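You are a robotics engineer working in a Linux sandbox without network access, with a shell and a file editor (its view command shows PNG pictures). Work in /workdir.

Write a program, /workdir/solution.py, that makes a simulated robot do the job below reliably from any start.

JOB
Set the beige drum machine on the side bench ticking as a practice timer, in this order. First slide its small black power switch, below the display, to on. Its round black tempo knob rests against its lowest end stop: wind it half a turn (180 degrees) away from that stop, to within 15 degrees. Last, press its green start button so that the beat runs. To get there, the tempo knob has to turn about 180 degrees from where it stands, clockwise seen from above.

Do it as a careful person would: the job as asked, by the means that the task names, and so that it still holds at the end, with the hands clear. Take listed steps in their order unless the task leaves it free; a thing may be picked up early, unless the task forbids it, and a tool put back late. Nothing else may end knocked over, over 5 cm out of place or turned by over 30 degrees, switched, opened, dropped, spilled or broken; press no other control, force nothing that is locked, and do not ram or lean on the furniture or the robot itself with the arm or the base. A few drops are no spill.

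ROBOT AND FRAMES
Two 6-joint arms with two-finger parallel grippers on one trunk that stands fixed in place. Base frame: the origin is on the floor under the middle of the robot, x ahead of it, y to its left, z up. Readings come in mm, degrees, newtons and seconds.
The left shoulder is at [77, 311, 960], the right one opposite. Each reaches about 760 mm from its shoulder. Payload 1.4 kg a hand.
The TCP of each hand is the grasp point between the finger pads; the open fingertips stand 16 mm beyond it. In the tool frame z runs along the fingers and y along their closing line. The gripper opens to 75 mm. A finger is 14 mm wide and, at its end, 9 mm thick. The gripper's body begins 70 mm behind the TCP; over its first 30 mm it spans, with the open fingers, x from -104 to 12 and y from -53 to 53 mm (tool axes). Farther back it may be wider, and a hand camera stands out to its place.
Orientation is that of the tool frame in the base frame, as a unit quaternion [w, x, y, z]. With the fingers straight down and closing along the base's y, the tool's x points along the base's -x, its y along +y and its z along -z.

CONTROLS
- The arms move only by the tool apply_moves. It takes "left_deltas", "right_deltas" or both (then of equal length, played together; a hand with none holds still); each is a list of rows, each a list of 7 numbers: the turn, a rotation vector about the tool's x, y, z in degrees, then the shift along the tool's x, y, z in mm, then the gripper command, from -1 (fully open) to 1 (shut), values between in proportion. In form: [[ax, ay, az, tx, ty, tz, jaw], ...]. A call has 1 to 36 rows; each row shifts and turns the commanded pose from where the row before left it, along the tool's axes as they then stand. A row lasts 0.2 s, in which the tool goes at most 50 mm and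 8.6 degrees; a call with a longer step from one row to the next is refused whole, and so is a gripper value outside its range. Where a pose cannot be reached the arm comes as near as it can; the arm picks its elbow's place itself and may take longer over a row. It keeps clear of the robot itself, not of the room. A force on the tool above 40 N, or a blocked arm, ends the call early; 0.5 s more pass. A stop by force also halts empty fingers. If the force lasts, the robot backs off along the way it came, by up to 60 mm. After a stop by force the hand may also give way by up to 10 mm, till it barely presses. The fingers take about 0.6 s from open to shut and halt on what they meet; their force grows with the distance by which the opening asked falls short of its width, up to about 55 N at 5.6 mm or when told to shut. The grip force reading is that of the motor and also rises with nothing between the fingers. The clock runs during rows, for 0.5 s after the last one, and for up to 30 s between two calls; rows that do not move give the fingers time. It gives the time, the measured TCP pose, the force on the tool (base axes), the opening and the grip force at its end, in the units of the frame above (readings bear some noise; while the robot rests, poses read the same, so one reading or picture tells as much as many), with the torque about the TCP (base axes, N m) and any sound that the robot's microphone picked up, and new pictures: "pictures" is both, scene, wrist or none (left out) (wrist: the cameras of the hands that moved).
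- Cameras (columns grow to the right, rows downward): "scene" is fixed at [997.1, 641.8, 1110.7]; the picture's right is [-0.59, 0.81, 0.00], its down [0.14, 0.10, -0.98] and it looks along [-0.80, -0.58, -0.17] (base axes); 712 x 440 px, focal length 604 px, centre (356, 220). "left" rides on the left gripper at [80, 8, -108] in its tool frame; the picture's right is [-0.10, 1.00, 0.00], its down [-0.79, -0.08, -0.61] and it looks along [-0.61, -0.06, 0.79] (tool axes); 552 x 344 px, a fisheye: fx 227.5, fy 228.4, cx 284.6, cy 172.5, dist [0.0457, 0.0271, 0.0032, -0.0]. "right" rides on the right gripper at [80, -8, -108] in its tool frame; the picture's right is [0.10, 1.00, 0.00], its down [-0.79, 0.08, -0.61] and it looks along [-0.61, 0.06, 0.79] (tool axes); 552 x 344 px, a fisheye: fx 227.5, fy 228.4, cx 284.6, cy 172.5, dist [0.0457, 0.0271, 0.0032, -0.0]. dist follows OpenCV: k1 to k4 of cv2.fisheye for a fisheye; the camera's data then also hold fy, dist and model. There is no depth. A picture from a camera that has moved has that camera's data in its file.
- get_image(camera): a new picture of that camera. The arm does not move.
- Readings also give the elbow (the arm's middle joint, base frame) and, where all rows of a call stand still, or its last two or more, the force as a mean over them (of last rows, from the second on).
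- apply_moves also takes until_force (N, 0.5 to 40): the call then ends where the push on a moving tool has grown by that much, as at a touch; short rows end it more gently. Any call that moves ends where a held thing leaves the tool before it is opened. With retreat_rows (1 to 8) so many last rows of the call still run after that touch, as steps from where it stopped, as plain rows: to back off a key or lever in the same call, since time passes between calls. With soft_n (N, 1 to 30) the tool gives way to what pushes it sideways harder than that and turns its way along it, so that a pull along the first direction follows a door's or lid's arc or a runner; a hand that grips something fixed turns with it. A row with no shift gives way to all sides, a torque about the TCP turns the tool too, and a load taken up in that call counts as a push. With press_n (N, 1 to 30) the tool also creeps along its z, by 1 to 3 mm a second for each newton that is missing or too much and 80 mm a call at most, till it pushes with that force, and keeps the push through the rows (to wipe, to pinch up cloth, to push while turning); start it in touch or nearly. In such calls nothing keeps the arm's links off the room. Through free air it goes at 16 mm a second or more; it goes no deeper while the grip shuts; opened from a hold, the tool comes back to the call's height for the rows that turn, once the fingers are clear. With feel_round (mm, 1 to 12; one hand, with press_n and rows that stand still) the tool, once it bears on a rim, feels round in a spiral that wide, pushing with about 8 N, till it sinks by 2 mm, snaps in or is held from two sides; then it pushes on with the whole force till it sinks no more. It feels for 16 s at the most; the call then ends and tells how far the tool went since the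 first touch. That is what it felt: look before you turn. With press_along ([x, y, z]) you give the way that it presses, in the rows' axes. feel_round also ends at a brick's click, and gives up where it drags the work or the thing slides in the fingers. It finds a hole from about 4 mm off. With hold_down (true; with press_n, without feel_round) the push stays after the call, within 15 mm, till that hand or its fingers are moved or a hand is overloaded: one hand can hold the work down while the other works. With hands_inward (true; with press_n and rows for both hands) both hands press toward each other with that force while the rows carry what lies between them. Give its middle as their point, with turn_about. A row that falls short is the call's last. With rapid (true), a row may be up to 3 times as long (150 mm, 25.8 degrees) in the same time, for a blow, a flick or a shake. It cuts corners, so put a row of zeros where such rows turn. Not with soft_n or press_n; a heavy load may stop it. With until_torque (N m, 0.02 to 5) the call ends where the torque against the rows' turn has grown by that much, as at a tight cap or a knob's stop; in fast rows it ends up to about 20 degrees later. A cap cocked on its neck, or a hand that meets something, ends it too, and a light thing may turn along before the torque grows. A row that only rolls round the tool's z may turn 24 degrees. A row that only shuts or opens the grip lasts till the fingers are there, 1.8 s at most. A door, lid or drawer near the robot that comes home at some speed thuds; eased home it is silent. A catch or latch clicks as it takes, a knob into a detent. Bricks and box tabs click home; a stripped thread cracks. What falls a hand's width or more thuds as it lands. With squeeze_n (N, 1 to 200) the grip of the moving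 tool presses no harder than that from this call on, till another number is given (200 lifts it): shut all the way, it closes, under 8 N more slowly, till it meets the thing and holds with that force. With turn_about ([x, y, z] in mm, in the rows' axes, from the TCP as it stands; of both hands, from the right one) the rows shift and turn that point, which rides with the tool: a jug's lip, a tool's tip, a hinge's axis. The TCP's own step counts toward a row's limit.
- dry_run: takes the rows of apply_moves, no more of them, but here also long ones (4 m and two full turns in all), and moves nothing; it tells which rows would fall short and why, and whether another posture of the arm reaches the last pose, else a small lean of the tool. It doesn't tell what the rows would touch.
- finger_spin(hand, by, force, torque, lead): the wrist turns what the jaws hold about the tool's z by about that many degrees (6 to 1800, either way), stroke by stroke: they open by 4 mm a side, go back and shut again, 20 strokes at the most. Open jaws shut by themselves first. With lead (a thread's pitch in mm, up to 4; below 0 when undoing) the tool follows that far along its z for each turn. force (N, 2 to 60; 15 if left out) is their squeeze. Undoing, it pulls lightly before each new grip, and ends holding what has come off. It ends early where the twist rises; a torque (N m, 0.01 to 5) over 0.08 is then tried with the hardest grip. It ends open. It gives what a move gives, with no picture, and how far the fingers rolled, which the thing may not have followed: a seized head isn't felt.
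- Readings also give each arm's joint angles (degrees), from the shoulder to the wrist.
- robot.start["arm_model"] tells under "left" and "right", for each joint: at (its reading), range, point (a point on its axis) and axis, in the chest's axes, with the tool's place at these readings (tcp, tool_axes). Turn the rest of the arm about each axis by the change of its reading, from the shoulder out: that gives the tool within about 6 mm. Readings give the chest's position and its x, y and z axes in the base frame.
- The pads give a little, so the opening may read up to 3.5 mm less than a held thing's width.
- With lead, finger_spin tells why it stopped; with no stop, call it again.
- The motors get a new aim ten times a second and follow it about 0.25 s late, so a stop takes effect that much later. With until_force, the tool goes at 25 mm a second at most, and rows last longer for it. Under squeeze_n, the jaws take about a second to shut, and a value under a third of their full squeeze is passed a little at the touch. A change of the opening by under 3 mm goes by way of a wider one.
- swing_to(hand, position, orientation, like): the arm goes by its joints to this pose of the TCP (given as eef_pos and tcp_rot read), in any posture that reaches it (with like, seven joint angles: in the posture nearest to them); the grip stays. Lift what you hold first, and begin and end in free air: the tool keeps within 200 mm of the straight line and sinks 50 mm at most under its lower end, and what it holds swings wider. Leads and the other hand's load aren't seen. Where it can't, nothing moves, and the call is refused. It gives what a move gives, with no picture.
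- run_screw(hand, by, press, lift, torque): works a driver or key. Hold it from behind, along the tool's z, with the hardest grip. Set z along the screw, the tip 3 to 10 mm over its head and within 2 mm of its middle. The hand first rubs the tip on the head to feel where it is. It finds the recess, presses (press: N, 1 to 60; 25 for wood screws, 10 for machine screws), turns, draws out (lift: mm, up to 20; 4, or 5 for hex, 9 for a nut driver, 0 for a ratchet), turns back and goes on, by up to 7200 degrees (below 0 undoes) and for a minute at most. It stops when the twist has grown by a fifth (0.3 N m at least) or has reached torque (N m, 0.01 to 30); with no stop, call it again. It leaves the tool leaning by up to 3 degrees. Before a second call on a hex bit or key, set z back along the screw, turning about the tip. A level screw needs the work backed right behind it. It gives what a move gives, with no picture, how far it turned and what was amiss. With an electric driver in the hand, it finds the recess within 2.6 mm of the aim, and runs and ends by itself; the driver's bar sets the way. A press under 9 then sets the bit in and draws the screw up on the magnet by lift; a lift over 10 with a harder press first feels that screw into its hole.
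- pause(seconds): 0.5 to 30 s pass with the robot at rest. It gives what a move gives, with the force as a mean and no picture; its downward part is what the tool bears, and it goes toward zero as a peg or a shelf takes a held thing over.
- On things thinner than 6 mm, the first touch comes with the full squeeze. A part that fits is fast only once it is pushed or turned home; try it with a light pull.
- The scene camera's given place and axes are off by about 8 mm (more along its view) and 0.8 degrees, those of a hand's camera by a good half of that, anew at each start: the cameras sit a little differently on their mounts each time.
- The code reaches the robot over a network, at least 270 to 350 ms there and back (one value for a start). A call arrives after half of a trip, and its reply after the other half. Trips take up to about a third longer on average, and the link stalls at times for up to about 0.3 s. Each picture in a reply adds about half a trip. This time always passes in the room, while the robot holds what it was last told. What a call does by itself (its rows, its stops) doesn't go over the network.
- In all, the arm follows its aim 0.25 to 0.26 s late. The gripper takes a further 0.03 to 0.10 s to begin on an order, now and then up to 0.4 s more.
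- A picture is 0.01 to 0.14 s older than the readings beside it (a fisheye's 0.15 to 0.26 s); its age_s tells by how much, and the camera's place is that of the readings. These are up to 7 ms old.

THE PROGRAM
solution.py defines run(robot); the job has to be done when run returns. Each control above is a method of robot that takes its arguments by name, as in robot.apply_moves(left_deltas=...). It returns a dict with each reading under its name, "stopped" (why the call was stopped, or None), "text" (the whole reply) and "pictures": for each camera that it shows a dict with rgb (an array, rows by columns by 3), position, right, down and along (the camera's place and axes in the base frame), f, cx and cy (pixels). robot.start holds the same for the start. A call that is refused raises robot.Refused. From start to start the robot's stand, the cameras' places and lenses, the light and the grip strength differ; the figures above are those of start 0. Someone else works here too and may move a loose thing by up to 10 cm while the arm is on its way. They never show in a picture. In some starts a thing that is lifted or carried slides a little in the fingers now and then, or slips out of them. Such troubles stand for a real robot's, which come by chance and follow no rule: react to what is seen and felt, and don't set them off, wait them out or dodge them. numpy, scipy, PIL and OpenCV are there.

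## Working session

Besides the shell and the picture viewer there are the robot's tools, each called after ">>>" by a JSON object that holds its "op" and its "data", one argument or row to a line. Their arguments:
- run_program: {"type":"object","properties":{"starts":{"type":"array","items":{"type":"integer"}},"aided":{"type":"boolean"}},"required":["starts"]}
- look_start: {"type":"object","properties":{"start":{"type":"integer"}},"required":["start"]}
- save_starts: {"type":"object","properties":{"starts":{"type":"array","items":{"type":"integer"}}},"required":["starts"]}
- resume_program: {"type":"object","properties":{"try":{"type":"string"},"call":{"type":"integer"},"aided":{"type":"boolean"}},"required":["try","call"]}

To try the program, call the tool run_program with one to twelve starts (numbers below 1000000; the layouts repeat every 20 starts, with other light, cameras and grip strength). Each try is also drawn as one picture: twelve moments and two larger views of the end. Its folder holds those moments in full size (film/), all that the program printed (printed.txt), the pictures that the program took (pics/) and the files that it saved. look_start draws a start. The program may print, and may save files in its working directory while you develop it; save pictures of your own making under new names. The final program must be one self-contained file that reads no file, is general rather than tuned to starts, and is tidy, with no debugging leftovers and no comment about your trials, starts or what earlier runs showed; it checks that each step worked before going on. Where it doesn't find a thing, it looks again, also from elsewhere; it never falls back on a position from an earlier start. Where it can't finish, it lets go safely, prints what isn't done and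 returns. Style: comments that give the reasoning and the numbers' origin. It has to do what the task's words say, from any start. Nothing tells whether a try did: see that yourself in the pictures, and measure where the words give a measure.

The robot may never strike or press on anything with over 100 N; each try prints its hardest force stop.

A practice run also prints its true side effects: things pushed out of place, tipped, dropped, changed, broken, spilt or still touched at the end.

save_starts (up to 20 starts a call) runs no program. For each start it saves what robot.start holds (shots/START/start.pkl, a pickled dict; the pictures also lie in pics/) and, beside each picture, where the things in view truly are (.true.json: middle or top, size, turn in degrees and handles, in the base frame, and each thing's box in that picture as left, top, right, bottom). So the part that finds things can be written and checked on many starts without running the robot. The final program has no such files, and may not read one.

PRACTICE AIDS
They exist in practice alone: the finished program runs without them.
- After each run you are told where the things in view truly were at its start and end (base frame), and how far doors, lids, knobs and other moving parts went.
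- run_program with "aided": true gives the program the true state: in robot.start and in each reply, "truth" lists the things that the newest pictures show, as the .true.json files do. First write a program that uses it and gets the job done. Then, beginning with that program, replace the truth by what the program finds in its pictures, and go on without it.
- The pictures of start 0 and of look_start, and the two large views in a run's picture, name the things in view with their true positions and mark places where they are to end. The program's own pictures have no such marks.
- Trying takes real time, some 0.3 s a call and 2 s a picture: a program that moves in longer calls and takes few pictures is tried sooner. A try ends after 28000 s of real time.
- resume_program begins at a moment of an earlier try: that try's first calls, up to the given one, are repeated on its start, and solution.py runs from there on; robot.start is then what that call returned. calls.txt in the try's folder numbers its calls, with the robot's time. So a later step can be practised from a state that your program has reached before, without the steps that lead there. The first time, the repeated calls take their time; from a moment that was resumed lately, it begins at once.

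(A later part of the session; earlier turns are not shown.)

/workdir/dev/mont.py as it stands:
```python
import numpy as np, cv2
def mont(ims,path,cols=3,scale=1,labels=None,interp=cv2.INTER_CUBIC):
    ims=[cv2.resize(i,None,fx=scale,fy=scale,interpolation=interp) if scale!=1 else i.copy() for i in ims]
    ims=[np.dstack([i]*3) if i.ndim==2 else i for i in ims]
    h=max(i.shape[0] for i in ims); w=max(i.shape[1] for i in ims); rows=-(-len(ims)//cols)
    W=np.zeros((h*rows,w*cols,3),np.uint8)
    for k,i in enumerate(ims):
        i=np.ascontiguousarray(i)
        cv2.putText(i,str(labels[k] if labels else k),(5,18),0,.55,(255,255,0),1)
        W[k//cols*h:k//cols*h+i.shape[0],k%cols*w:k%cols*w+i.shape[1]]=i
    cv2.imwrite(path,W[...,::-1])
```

View /workdir/start0/pics/000_scene.png

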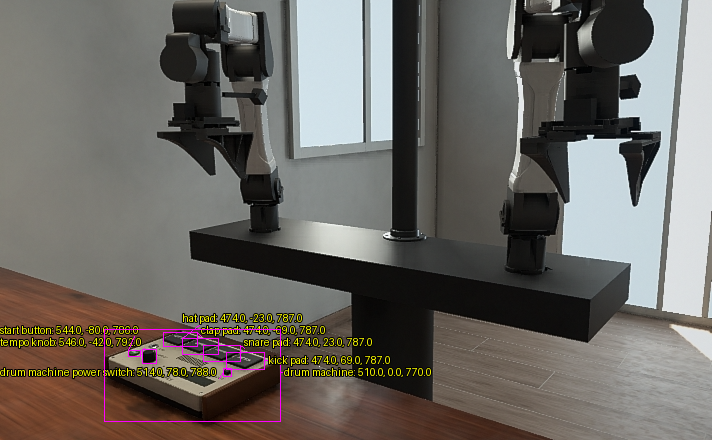

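```bash
cd /workdir; cat > dev/b1.py <<'E'
import pickle,sys
sys.path.insert(0,'dev')
from mont import mont
ims=[];lab=[]
for s in (0,1,2,3,5,7):
    d=pickle.load(open(f'shots/{s}/start.pkl','rb'))
    for c in ('scene','left','right'):
        ims.append(d['pictures'][c]['rgb']); lab.append(f'{s} {c}')
mont(ims,'pics/m1.png',3,.8,lab)
print(d.keys()); print({k:v for k,v in d['pictures']['scene'].items() if k!='rgb'}); print({k:v for k,v in d['pictures']['left'].items() if k!='rgb'})
print(d['text']); print(d['arm_model'])
E
python dev/b1.py; cat shots/0/pics/*scene*.true.json | head -150
```

```text
dict_keys(['stopped', 'text', 'time_s', 'left_eef_pos', 'left_tcp_rot', 'left_wrist_force', 'left_moment', 'left_gripper_width', 'left_grip_force', 'left_joint angles', 'left_elbow', 'right_eef_pos', 'right_tcp_rot', 'right_wrist_force', 'right_moment', 'right_gripper_width', 'right_grip_force', 'right_joint angles', 'right_elbow', 'chest position', 'chest axes', 'pictures', 'arm_model'])
{'position': array([ 814.1,  713.4, 1244.2]), 'right': array([-0.7116,  0.7025,  0.    ]), 'down': array([ 0.2266,  0.2295, -0.9466]), 'along': array([-0.665 , -0.6736, -0.3226]), 'f': 604.4, 'cx': 356.0, 'cy': 220.0, 'age_s': 0.088}
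{'position': array([ 182.2,  468. , 1132.1]), 'right': array([0.0934, 0.9956, 0.0075]), 'down': array([ 0.7855, -0.0783,  0.6138]), 'along': array([ 0.6118, -0.0515, -0.7894]), 'f': 227.5, 'cx': 284.6, 'cy': 172.5, 'fy': 228.4, 'dist': array([ 0.0457,  0.0271,  0.0032, -0.    ]), 'model': 'fisheye', 'age_s': 0.217}
time_s: 0.0
left_eef_pos: [263.2, 459.9, 1023.7]
left_tcp_rot: [0.002, -0.002, 1.0, 0.003]
left_wrist_force: [0.4, -0.8, 0.5]
left_moment: [-0.01, 0.01, 0.02]
left_gripper_width: 75.0
left_grip_force: 0.0
left_joint angles: [-32.8, 5.2, 0.0, 89.1, 85.3, 90.2, -32.6]
left_elbow: [98.7, 325.2, 1224.5]
right_eef_pos: [246.2, -118.8, 1024.1]
right_tcp_rot: [0.0, -0.002, 1.0, -0.005]
right_wrist_force: [-0.3, -0.3, -0.9]
right_moment: [-0.01, 0.0, 0.01]
right_gripper_width: 74.7
right_grip_force: 0.0
right_joint angles: [38.5, 5.6, 0.0, 88.7, 86.1, 90.4, 38.2]
right_elbow: [95.2, -268.2, 1221.8]
chest position: [-0.1, -0.1, 960.1]
chest axes: [[1.0, -0.0002, 0.0], [0.0002, 1.0, 0.0], [0.0, 0.0, 1.0]]
{'left': {'at': [-32.84, 5.21, 0.0, 89.11, 85.29, 90.23, -32.62], 'range': [[-148.0, 173.0], [-88.0, 118.0], [0.0, 0.0], [2.0, 175.0], [-88.0, 88.0], [2.0, 178.0], [-118.0, 118.0]], 'point': [[60.0, 300.0, -40.9], [76.8, 310.8, 0.0], [76.8, 310.8, 0.0], [97.0, 323.8, 262.9], [306.0, 458.8, 304.3], [339.6, 480.5, 230.6], [306.5, 459.3, 195.0]], 'axis': [[0.0, 0.0, -1.0], [-0.5423, 0.8402, 0.0], [0.0, 0.0, 0.0], [-0.5423, 0.8402, 0.0], [-0.5423, 0.8402, 0.0], [0.8402, 0.5423, 0.0068], [-0.0035, -0.0071, 1.0]], 'slides': [False, False, False, False, False, False, False], 'tcp': [263.0, 460.1, 63.8], 'tool_axes': [[-1.0, -0.0038, -0.0035], [-0.0038, 1.0, 0.0071], [0.0035, 0.0071, -1.0]]}, 'right': {'at': [38.49, 5.62, 0.0, 88.65, 86.08, 90.43, 38.23], 'range': [[-148.0, 173.0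], [-88.0, 118.0], [0.0, 0.0], [2.0, 175.0], [-88.0, 88.0], [2.0, 178.0], [-118.0, 118.0]], 'point': [[60.0, -300.0, -40.9], [75.6, -287.5, 0.0], [75.6, -287.5, 0.0], [95.9, -271.5, 262.7], [290.6, -116.6, 304.3], [321.2, -92.3, 230.1], [290.3, -117.3, 195.0]], 'axis': [[0.0, 0.0, 1.0], [-0.6223, 0.7827, 0.0], [0.0, 0.0, 0.0], [-0.6223, 0.7827, 0.0], [-0.6223, 0.7827, 0.0], [-0.7827, -0.6223, 0.006], [0.0, -0.0096, -1.0]], 'slides': [False, False, False, False, False, False, False], 'tcp': [246.3, -118.7, 64.0], 'tool_axes': [[-1.0, -0.0046, 0.0001], [-0.0046, 0.9999, -0.0096], [0.0, -0.0096, -1.0]]}}
{"time_s": 0.0, "things": [{"name": "drum machine power switch", "centre": [514.0, 78.0, 788.0], "handles": [[514.0, 78.0, 789.0]], "moves": "slides", "axis": [0.0, -1.0, 0.0], "now": 0.0, "shut_open": [0.0, 11.0], "box": [223, 368, 231, 376]}, {"name": "tempo knob", "centre": [546.0, -42.0, 792.0], "handles": [[546.0, -42.0, 793.0]], "moves": "turns", "axis": [0.0, 0.0, -1.0], "pivot": [546.0, -42.0, 785.0], "now": 0.0, "shut_open": [0.0, 270.0], "box": [142, 349, 156, 363]}, {"name": "start button", "centre": [544.0, -80.0, 786.0], "handles": [[544.0, -80.0, 788.0]], "moves": "slides", "axis": [0.0, 0.0, -1.0], "now": -0.0, "shut_open": [0.0, 2.0], "box": [128, 350, 140, 356]}, {"name": "clap pad", "centre": [474.0, -69.0, 787.0], "handles": [[474.0, -69.0, 790.0]], "moves": "slides", "axis": [0.0, 0.0, -1.0], "now": -0.0, "shut_open": [0.0, 2.0], "box": [163, 332, 197, 346]}, {"name": "hat pad", "centre": [474.0, -23.0, 787.0], "handles": [[474.0, -23.0, 790.0]], "moves": "slides", "axis": [0.0, 0.0, -1.0], "now": -0.0, "shut_open": [0.0, 2.0], "box": [182, 338, 218, 354]}, {"name": "snare pad", "centre": [474.0, 23.0, 787.0], "handles": [[474.0, 23.0, 790.0]], "moves":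 "slides", "axis": [0.0, 0.0, -1.0], "now": -0.0, "shut_open": [0.0, 2.0], "box": [203, 345, 240, 361]}, {"name": "drum machine", "centre": [510.0, 0.0, 770.0], "size": [216.0, 130.0, 34.0], "yaw": -90.0, "tilt": 0, "foot_top_z": [753.0, 787.0], "box": [104, 329, 280, 421]}, {"name": "kick pad", "centre": [474.0, 69.0, 787.0], "handles": [[474.0, 69.0, 790.0]], "moves": "slides", "axis": [0.0, 0.0, -1.0], "now": -0.0, "shut_open": [0.0, 2.0], "box": [226, 352, 264, 369]}]}
```

View /workdir/pics/m1.png

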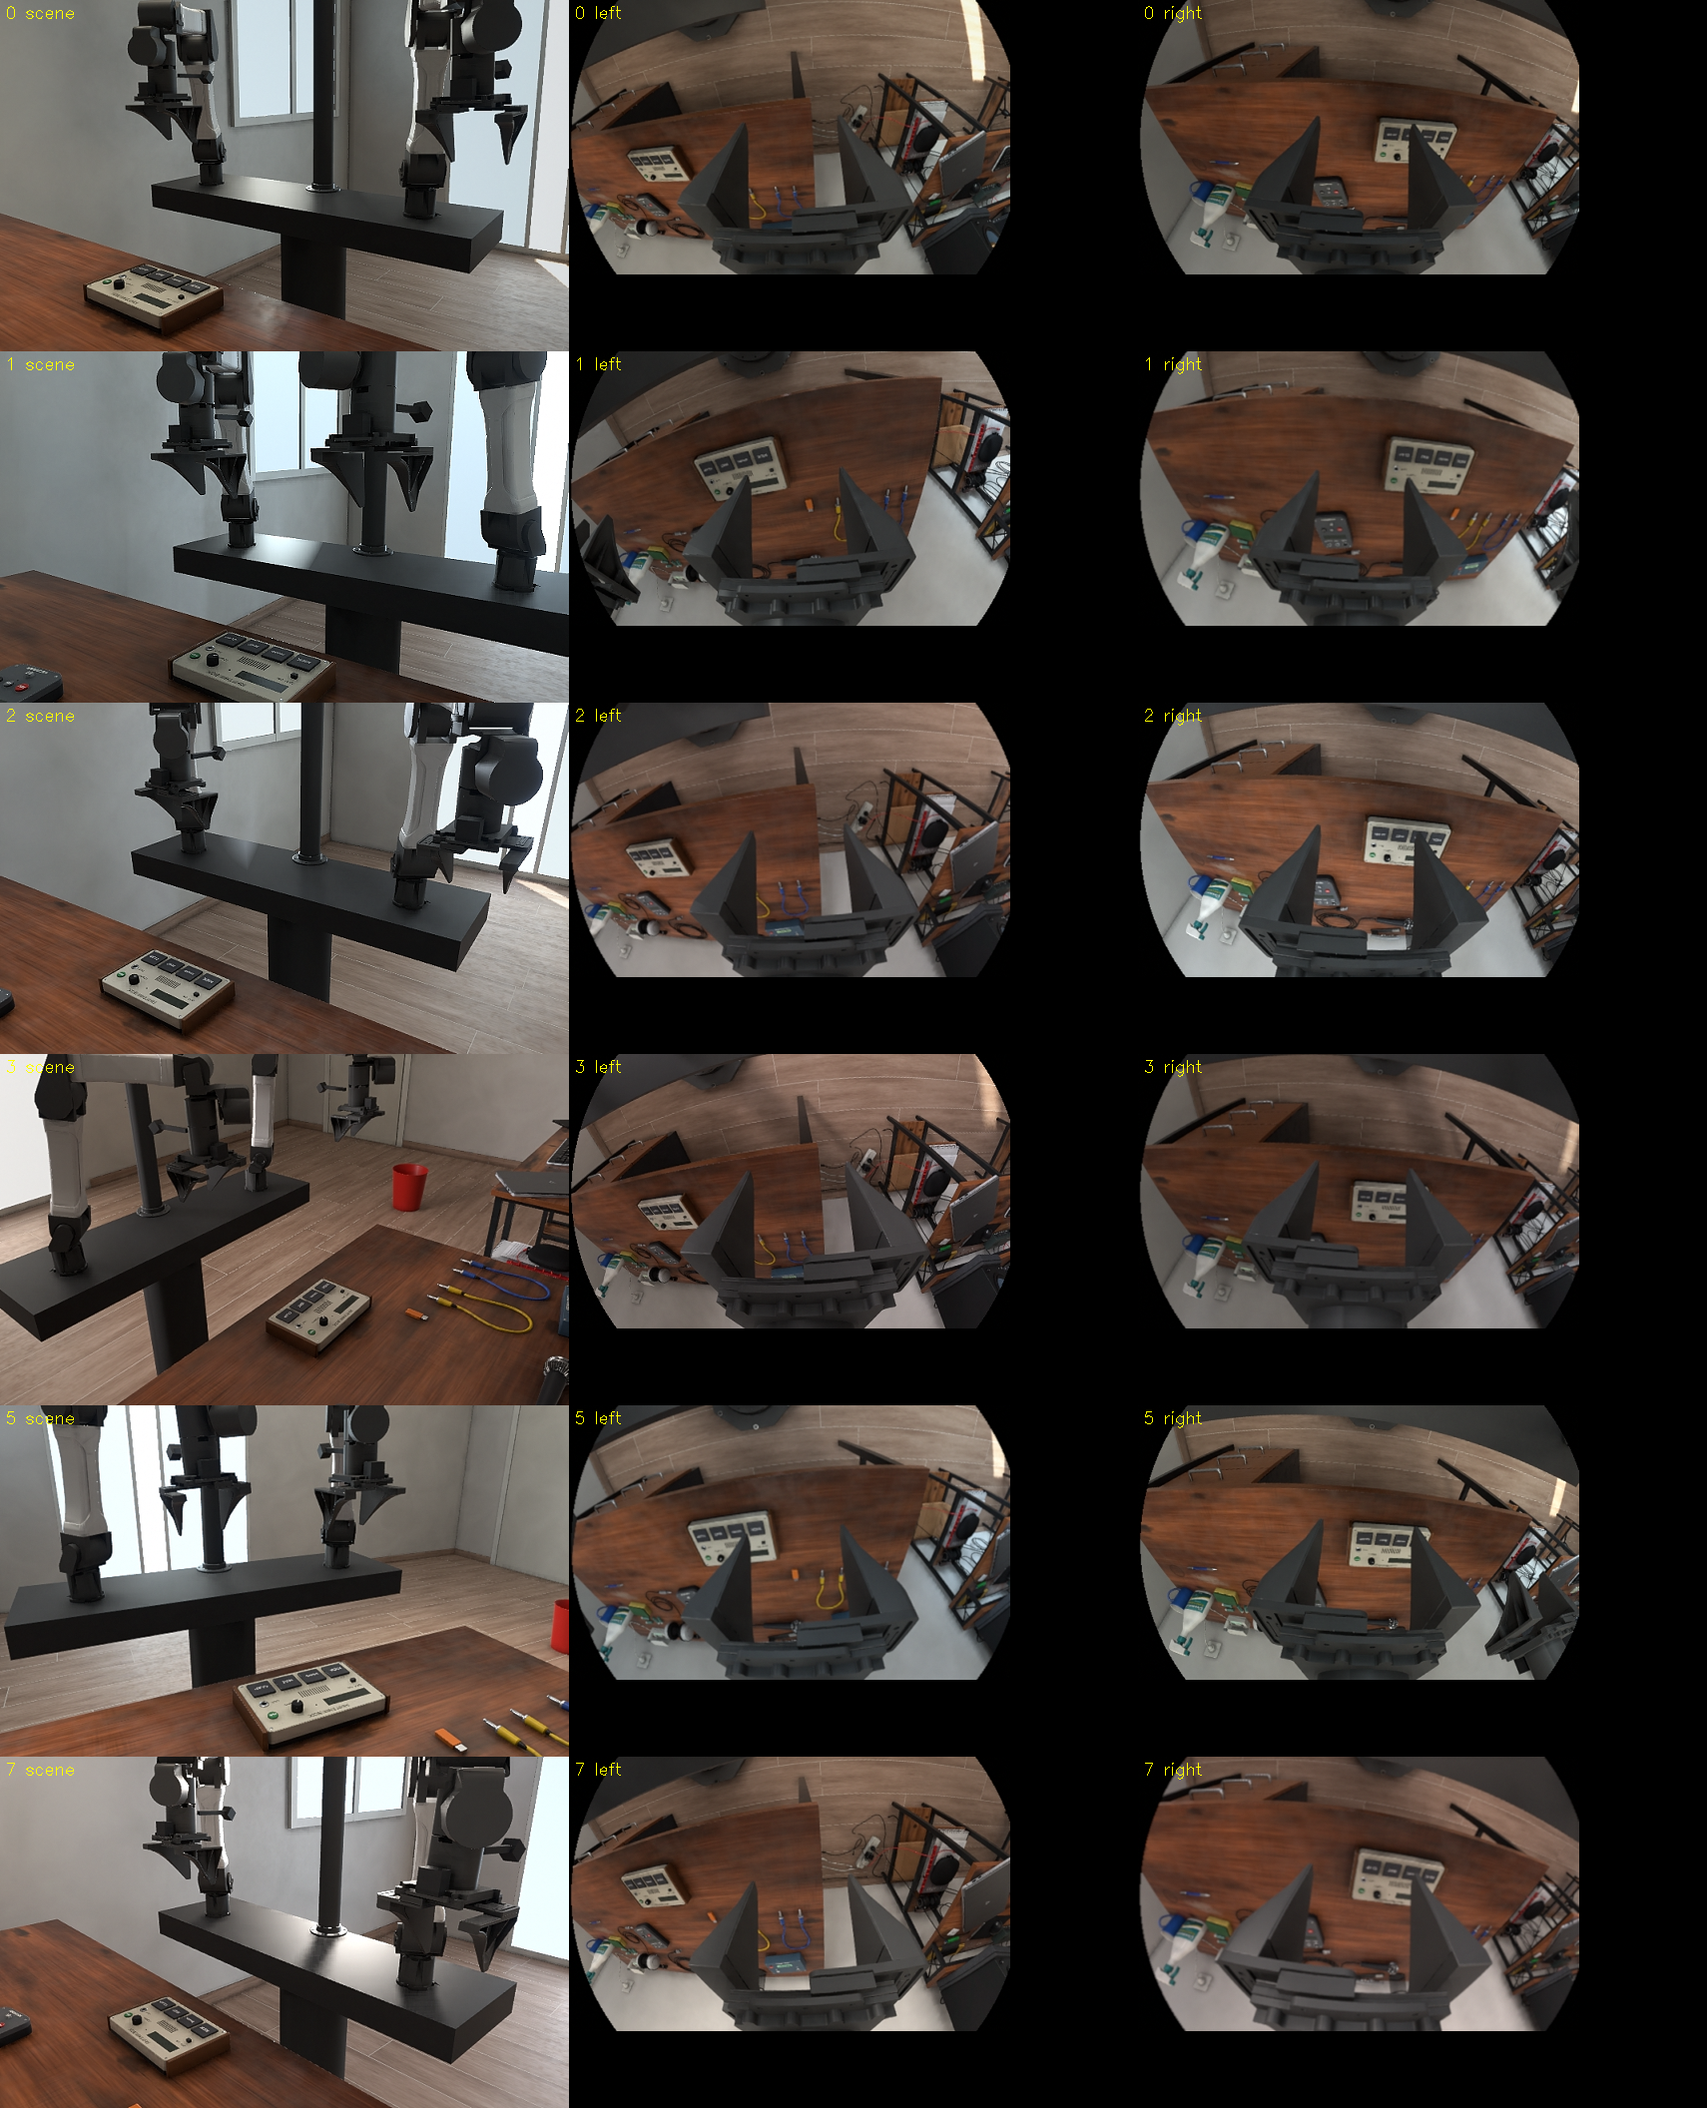

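```bash
cd /workdir; cat > dev/b2.py <<'E'
import pickle,sys
sys.path.insert(0,'dev')
from mont import mont
L=pickle.load(open('runs/003_start1/log.pkl','rb'))
ims=[];lab=[]
for i,r in enumerate(L):
    for c,p in r['pictures'].items():
        if c!='scene' and i>0: ims.append(p['rgb']); lab.append(f'{i} {c}')
print(len(ims))
mont(ims[1::3][:12],'pics/m1.png',3,1,lab[1::3])
print(L[3]['text'])
E
python dev/b2.py
```

```text
31
time_s: 8.6
left_eef_pos: [258.3, 459.8, 1021.7]
left_tcp_rot: [-0.003, -0.003, 1.0, 0.003]
left_wrist_force: [-1.9, -1.6, -1.9]
left_mean force: [-1.72, -1.57, -1.61]
left_moment: [0.04, 0.01, -0.02]
left_gripper_width: 75.0
left_grip_force: 0.1
left_joint angles: [-33.2, 4.7, 0.0, 90.2, 85.3, 90.4, -32.9]
left_elbow: [93.7, 323.1, 1222.8]
right_eef_pos: [406.8, -12.5, 881.8]
right_tcp_rot: [0.173, -0.003, 0.985, 0.002]
right_wrist_force: [-2.8, -3.5, -0.8]
right_mean force: [-4.23, -4.31, -0.68]
right_moment: [-0.02, 0.04, 0.05]
right_gripper_width: 75.5
right_grip_force: 0.0
right_joint angles: [40.8, 35.1, 0.0, 80.4, 49.0, 102.6, 38.8]
right_elbow: [190.5, -187.0, 1174.3]
right joints allow a turn about the tool's z of: [80.0, -160.0]
chest position: [-0.1, -0.1, 960.0]
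chest axes: [[1.0, 0.0, 0.0], [0.0, 1.0, 0.0], [0.0, 0.0, 1.0]]
```

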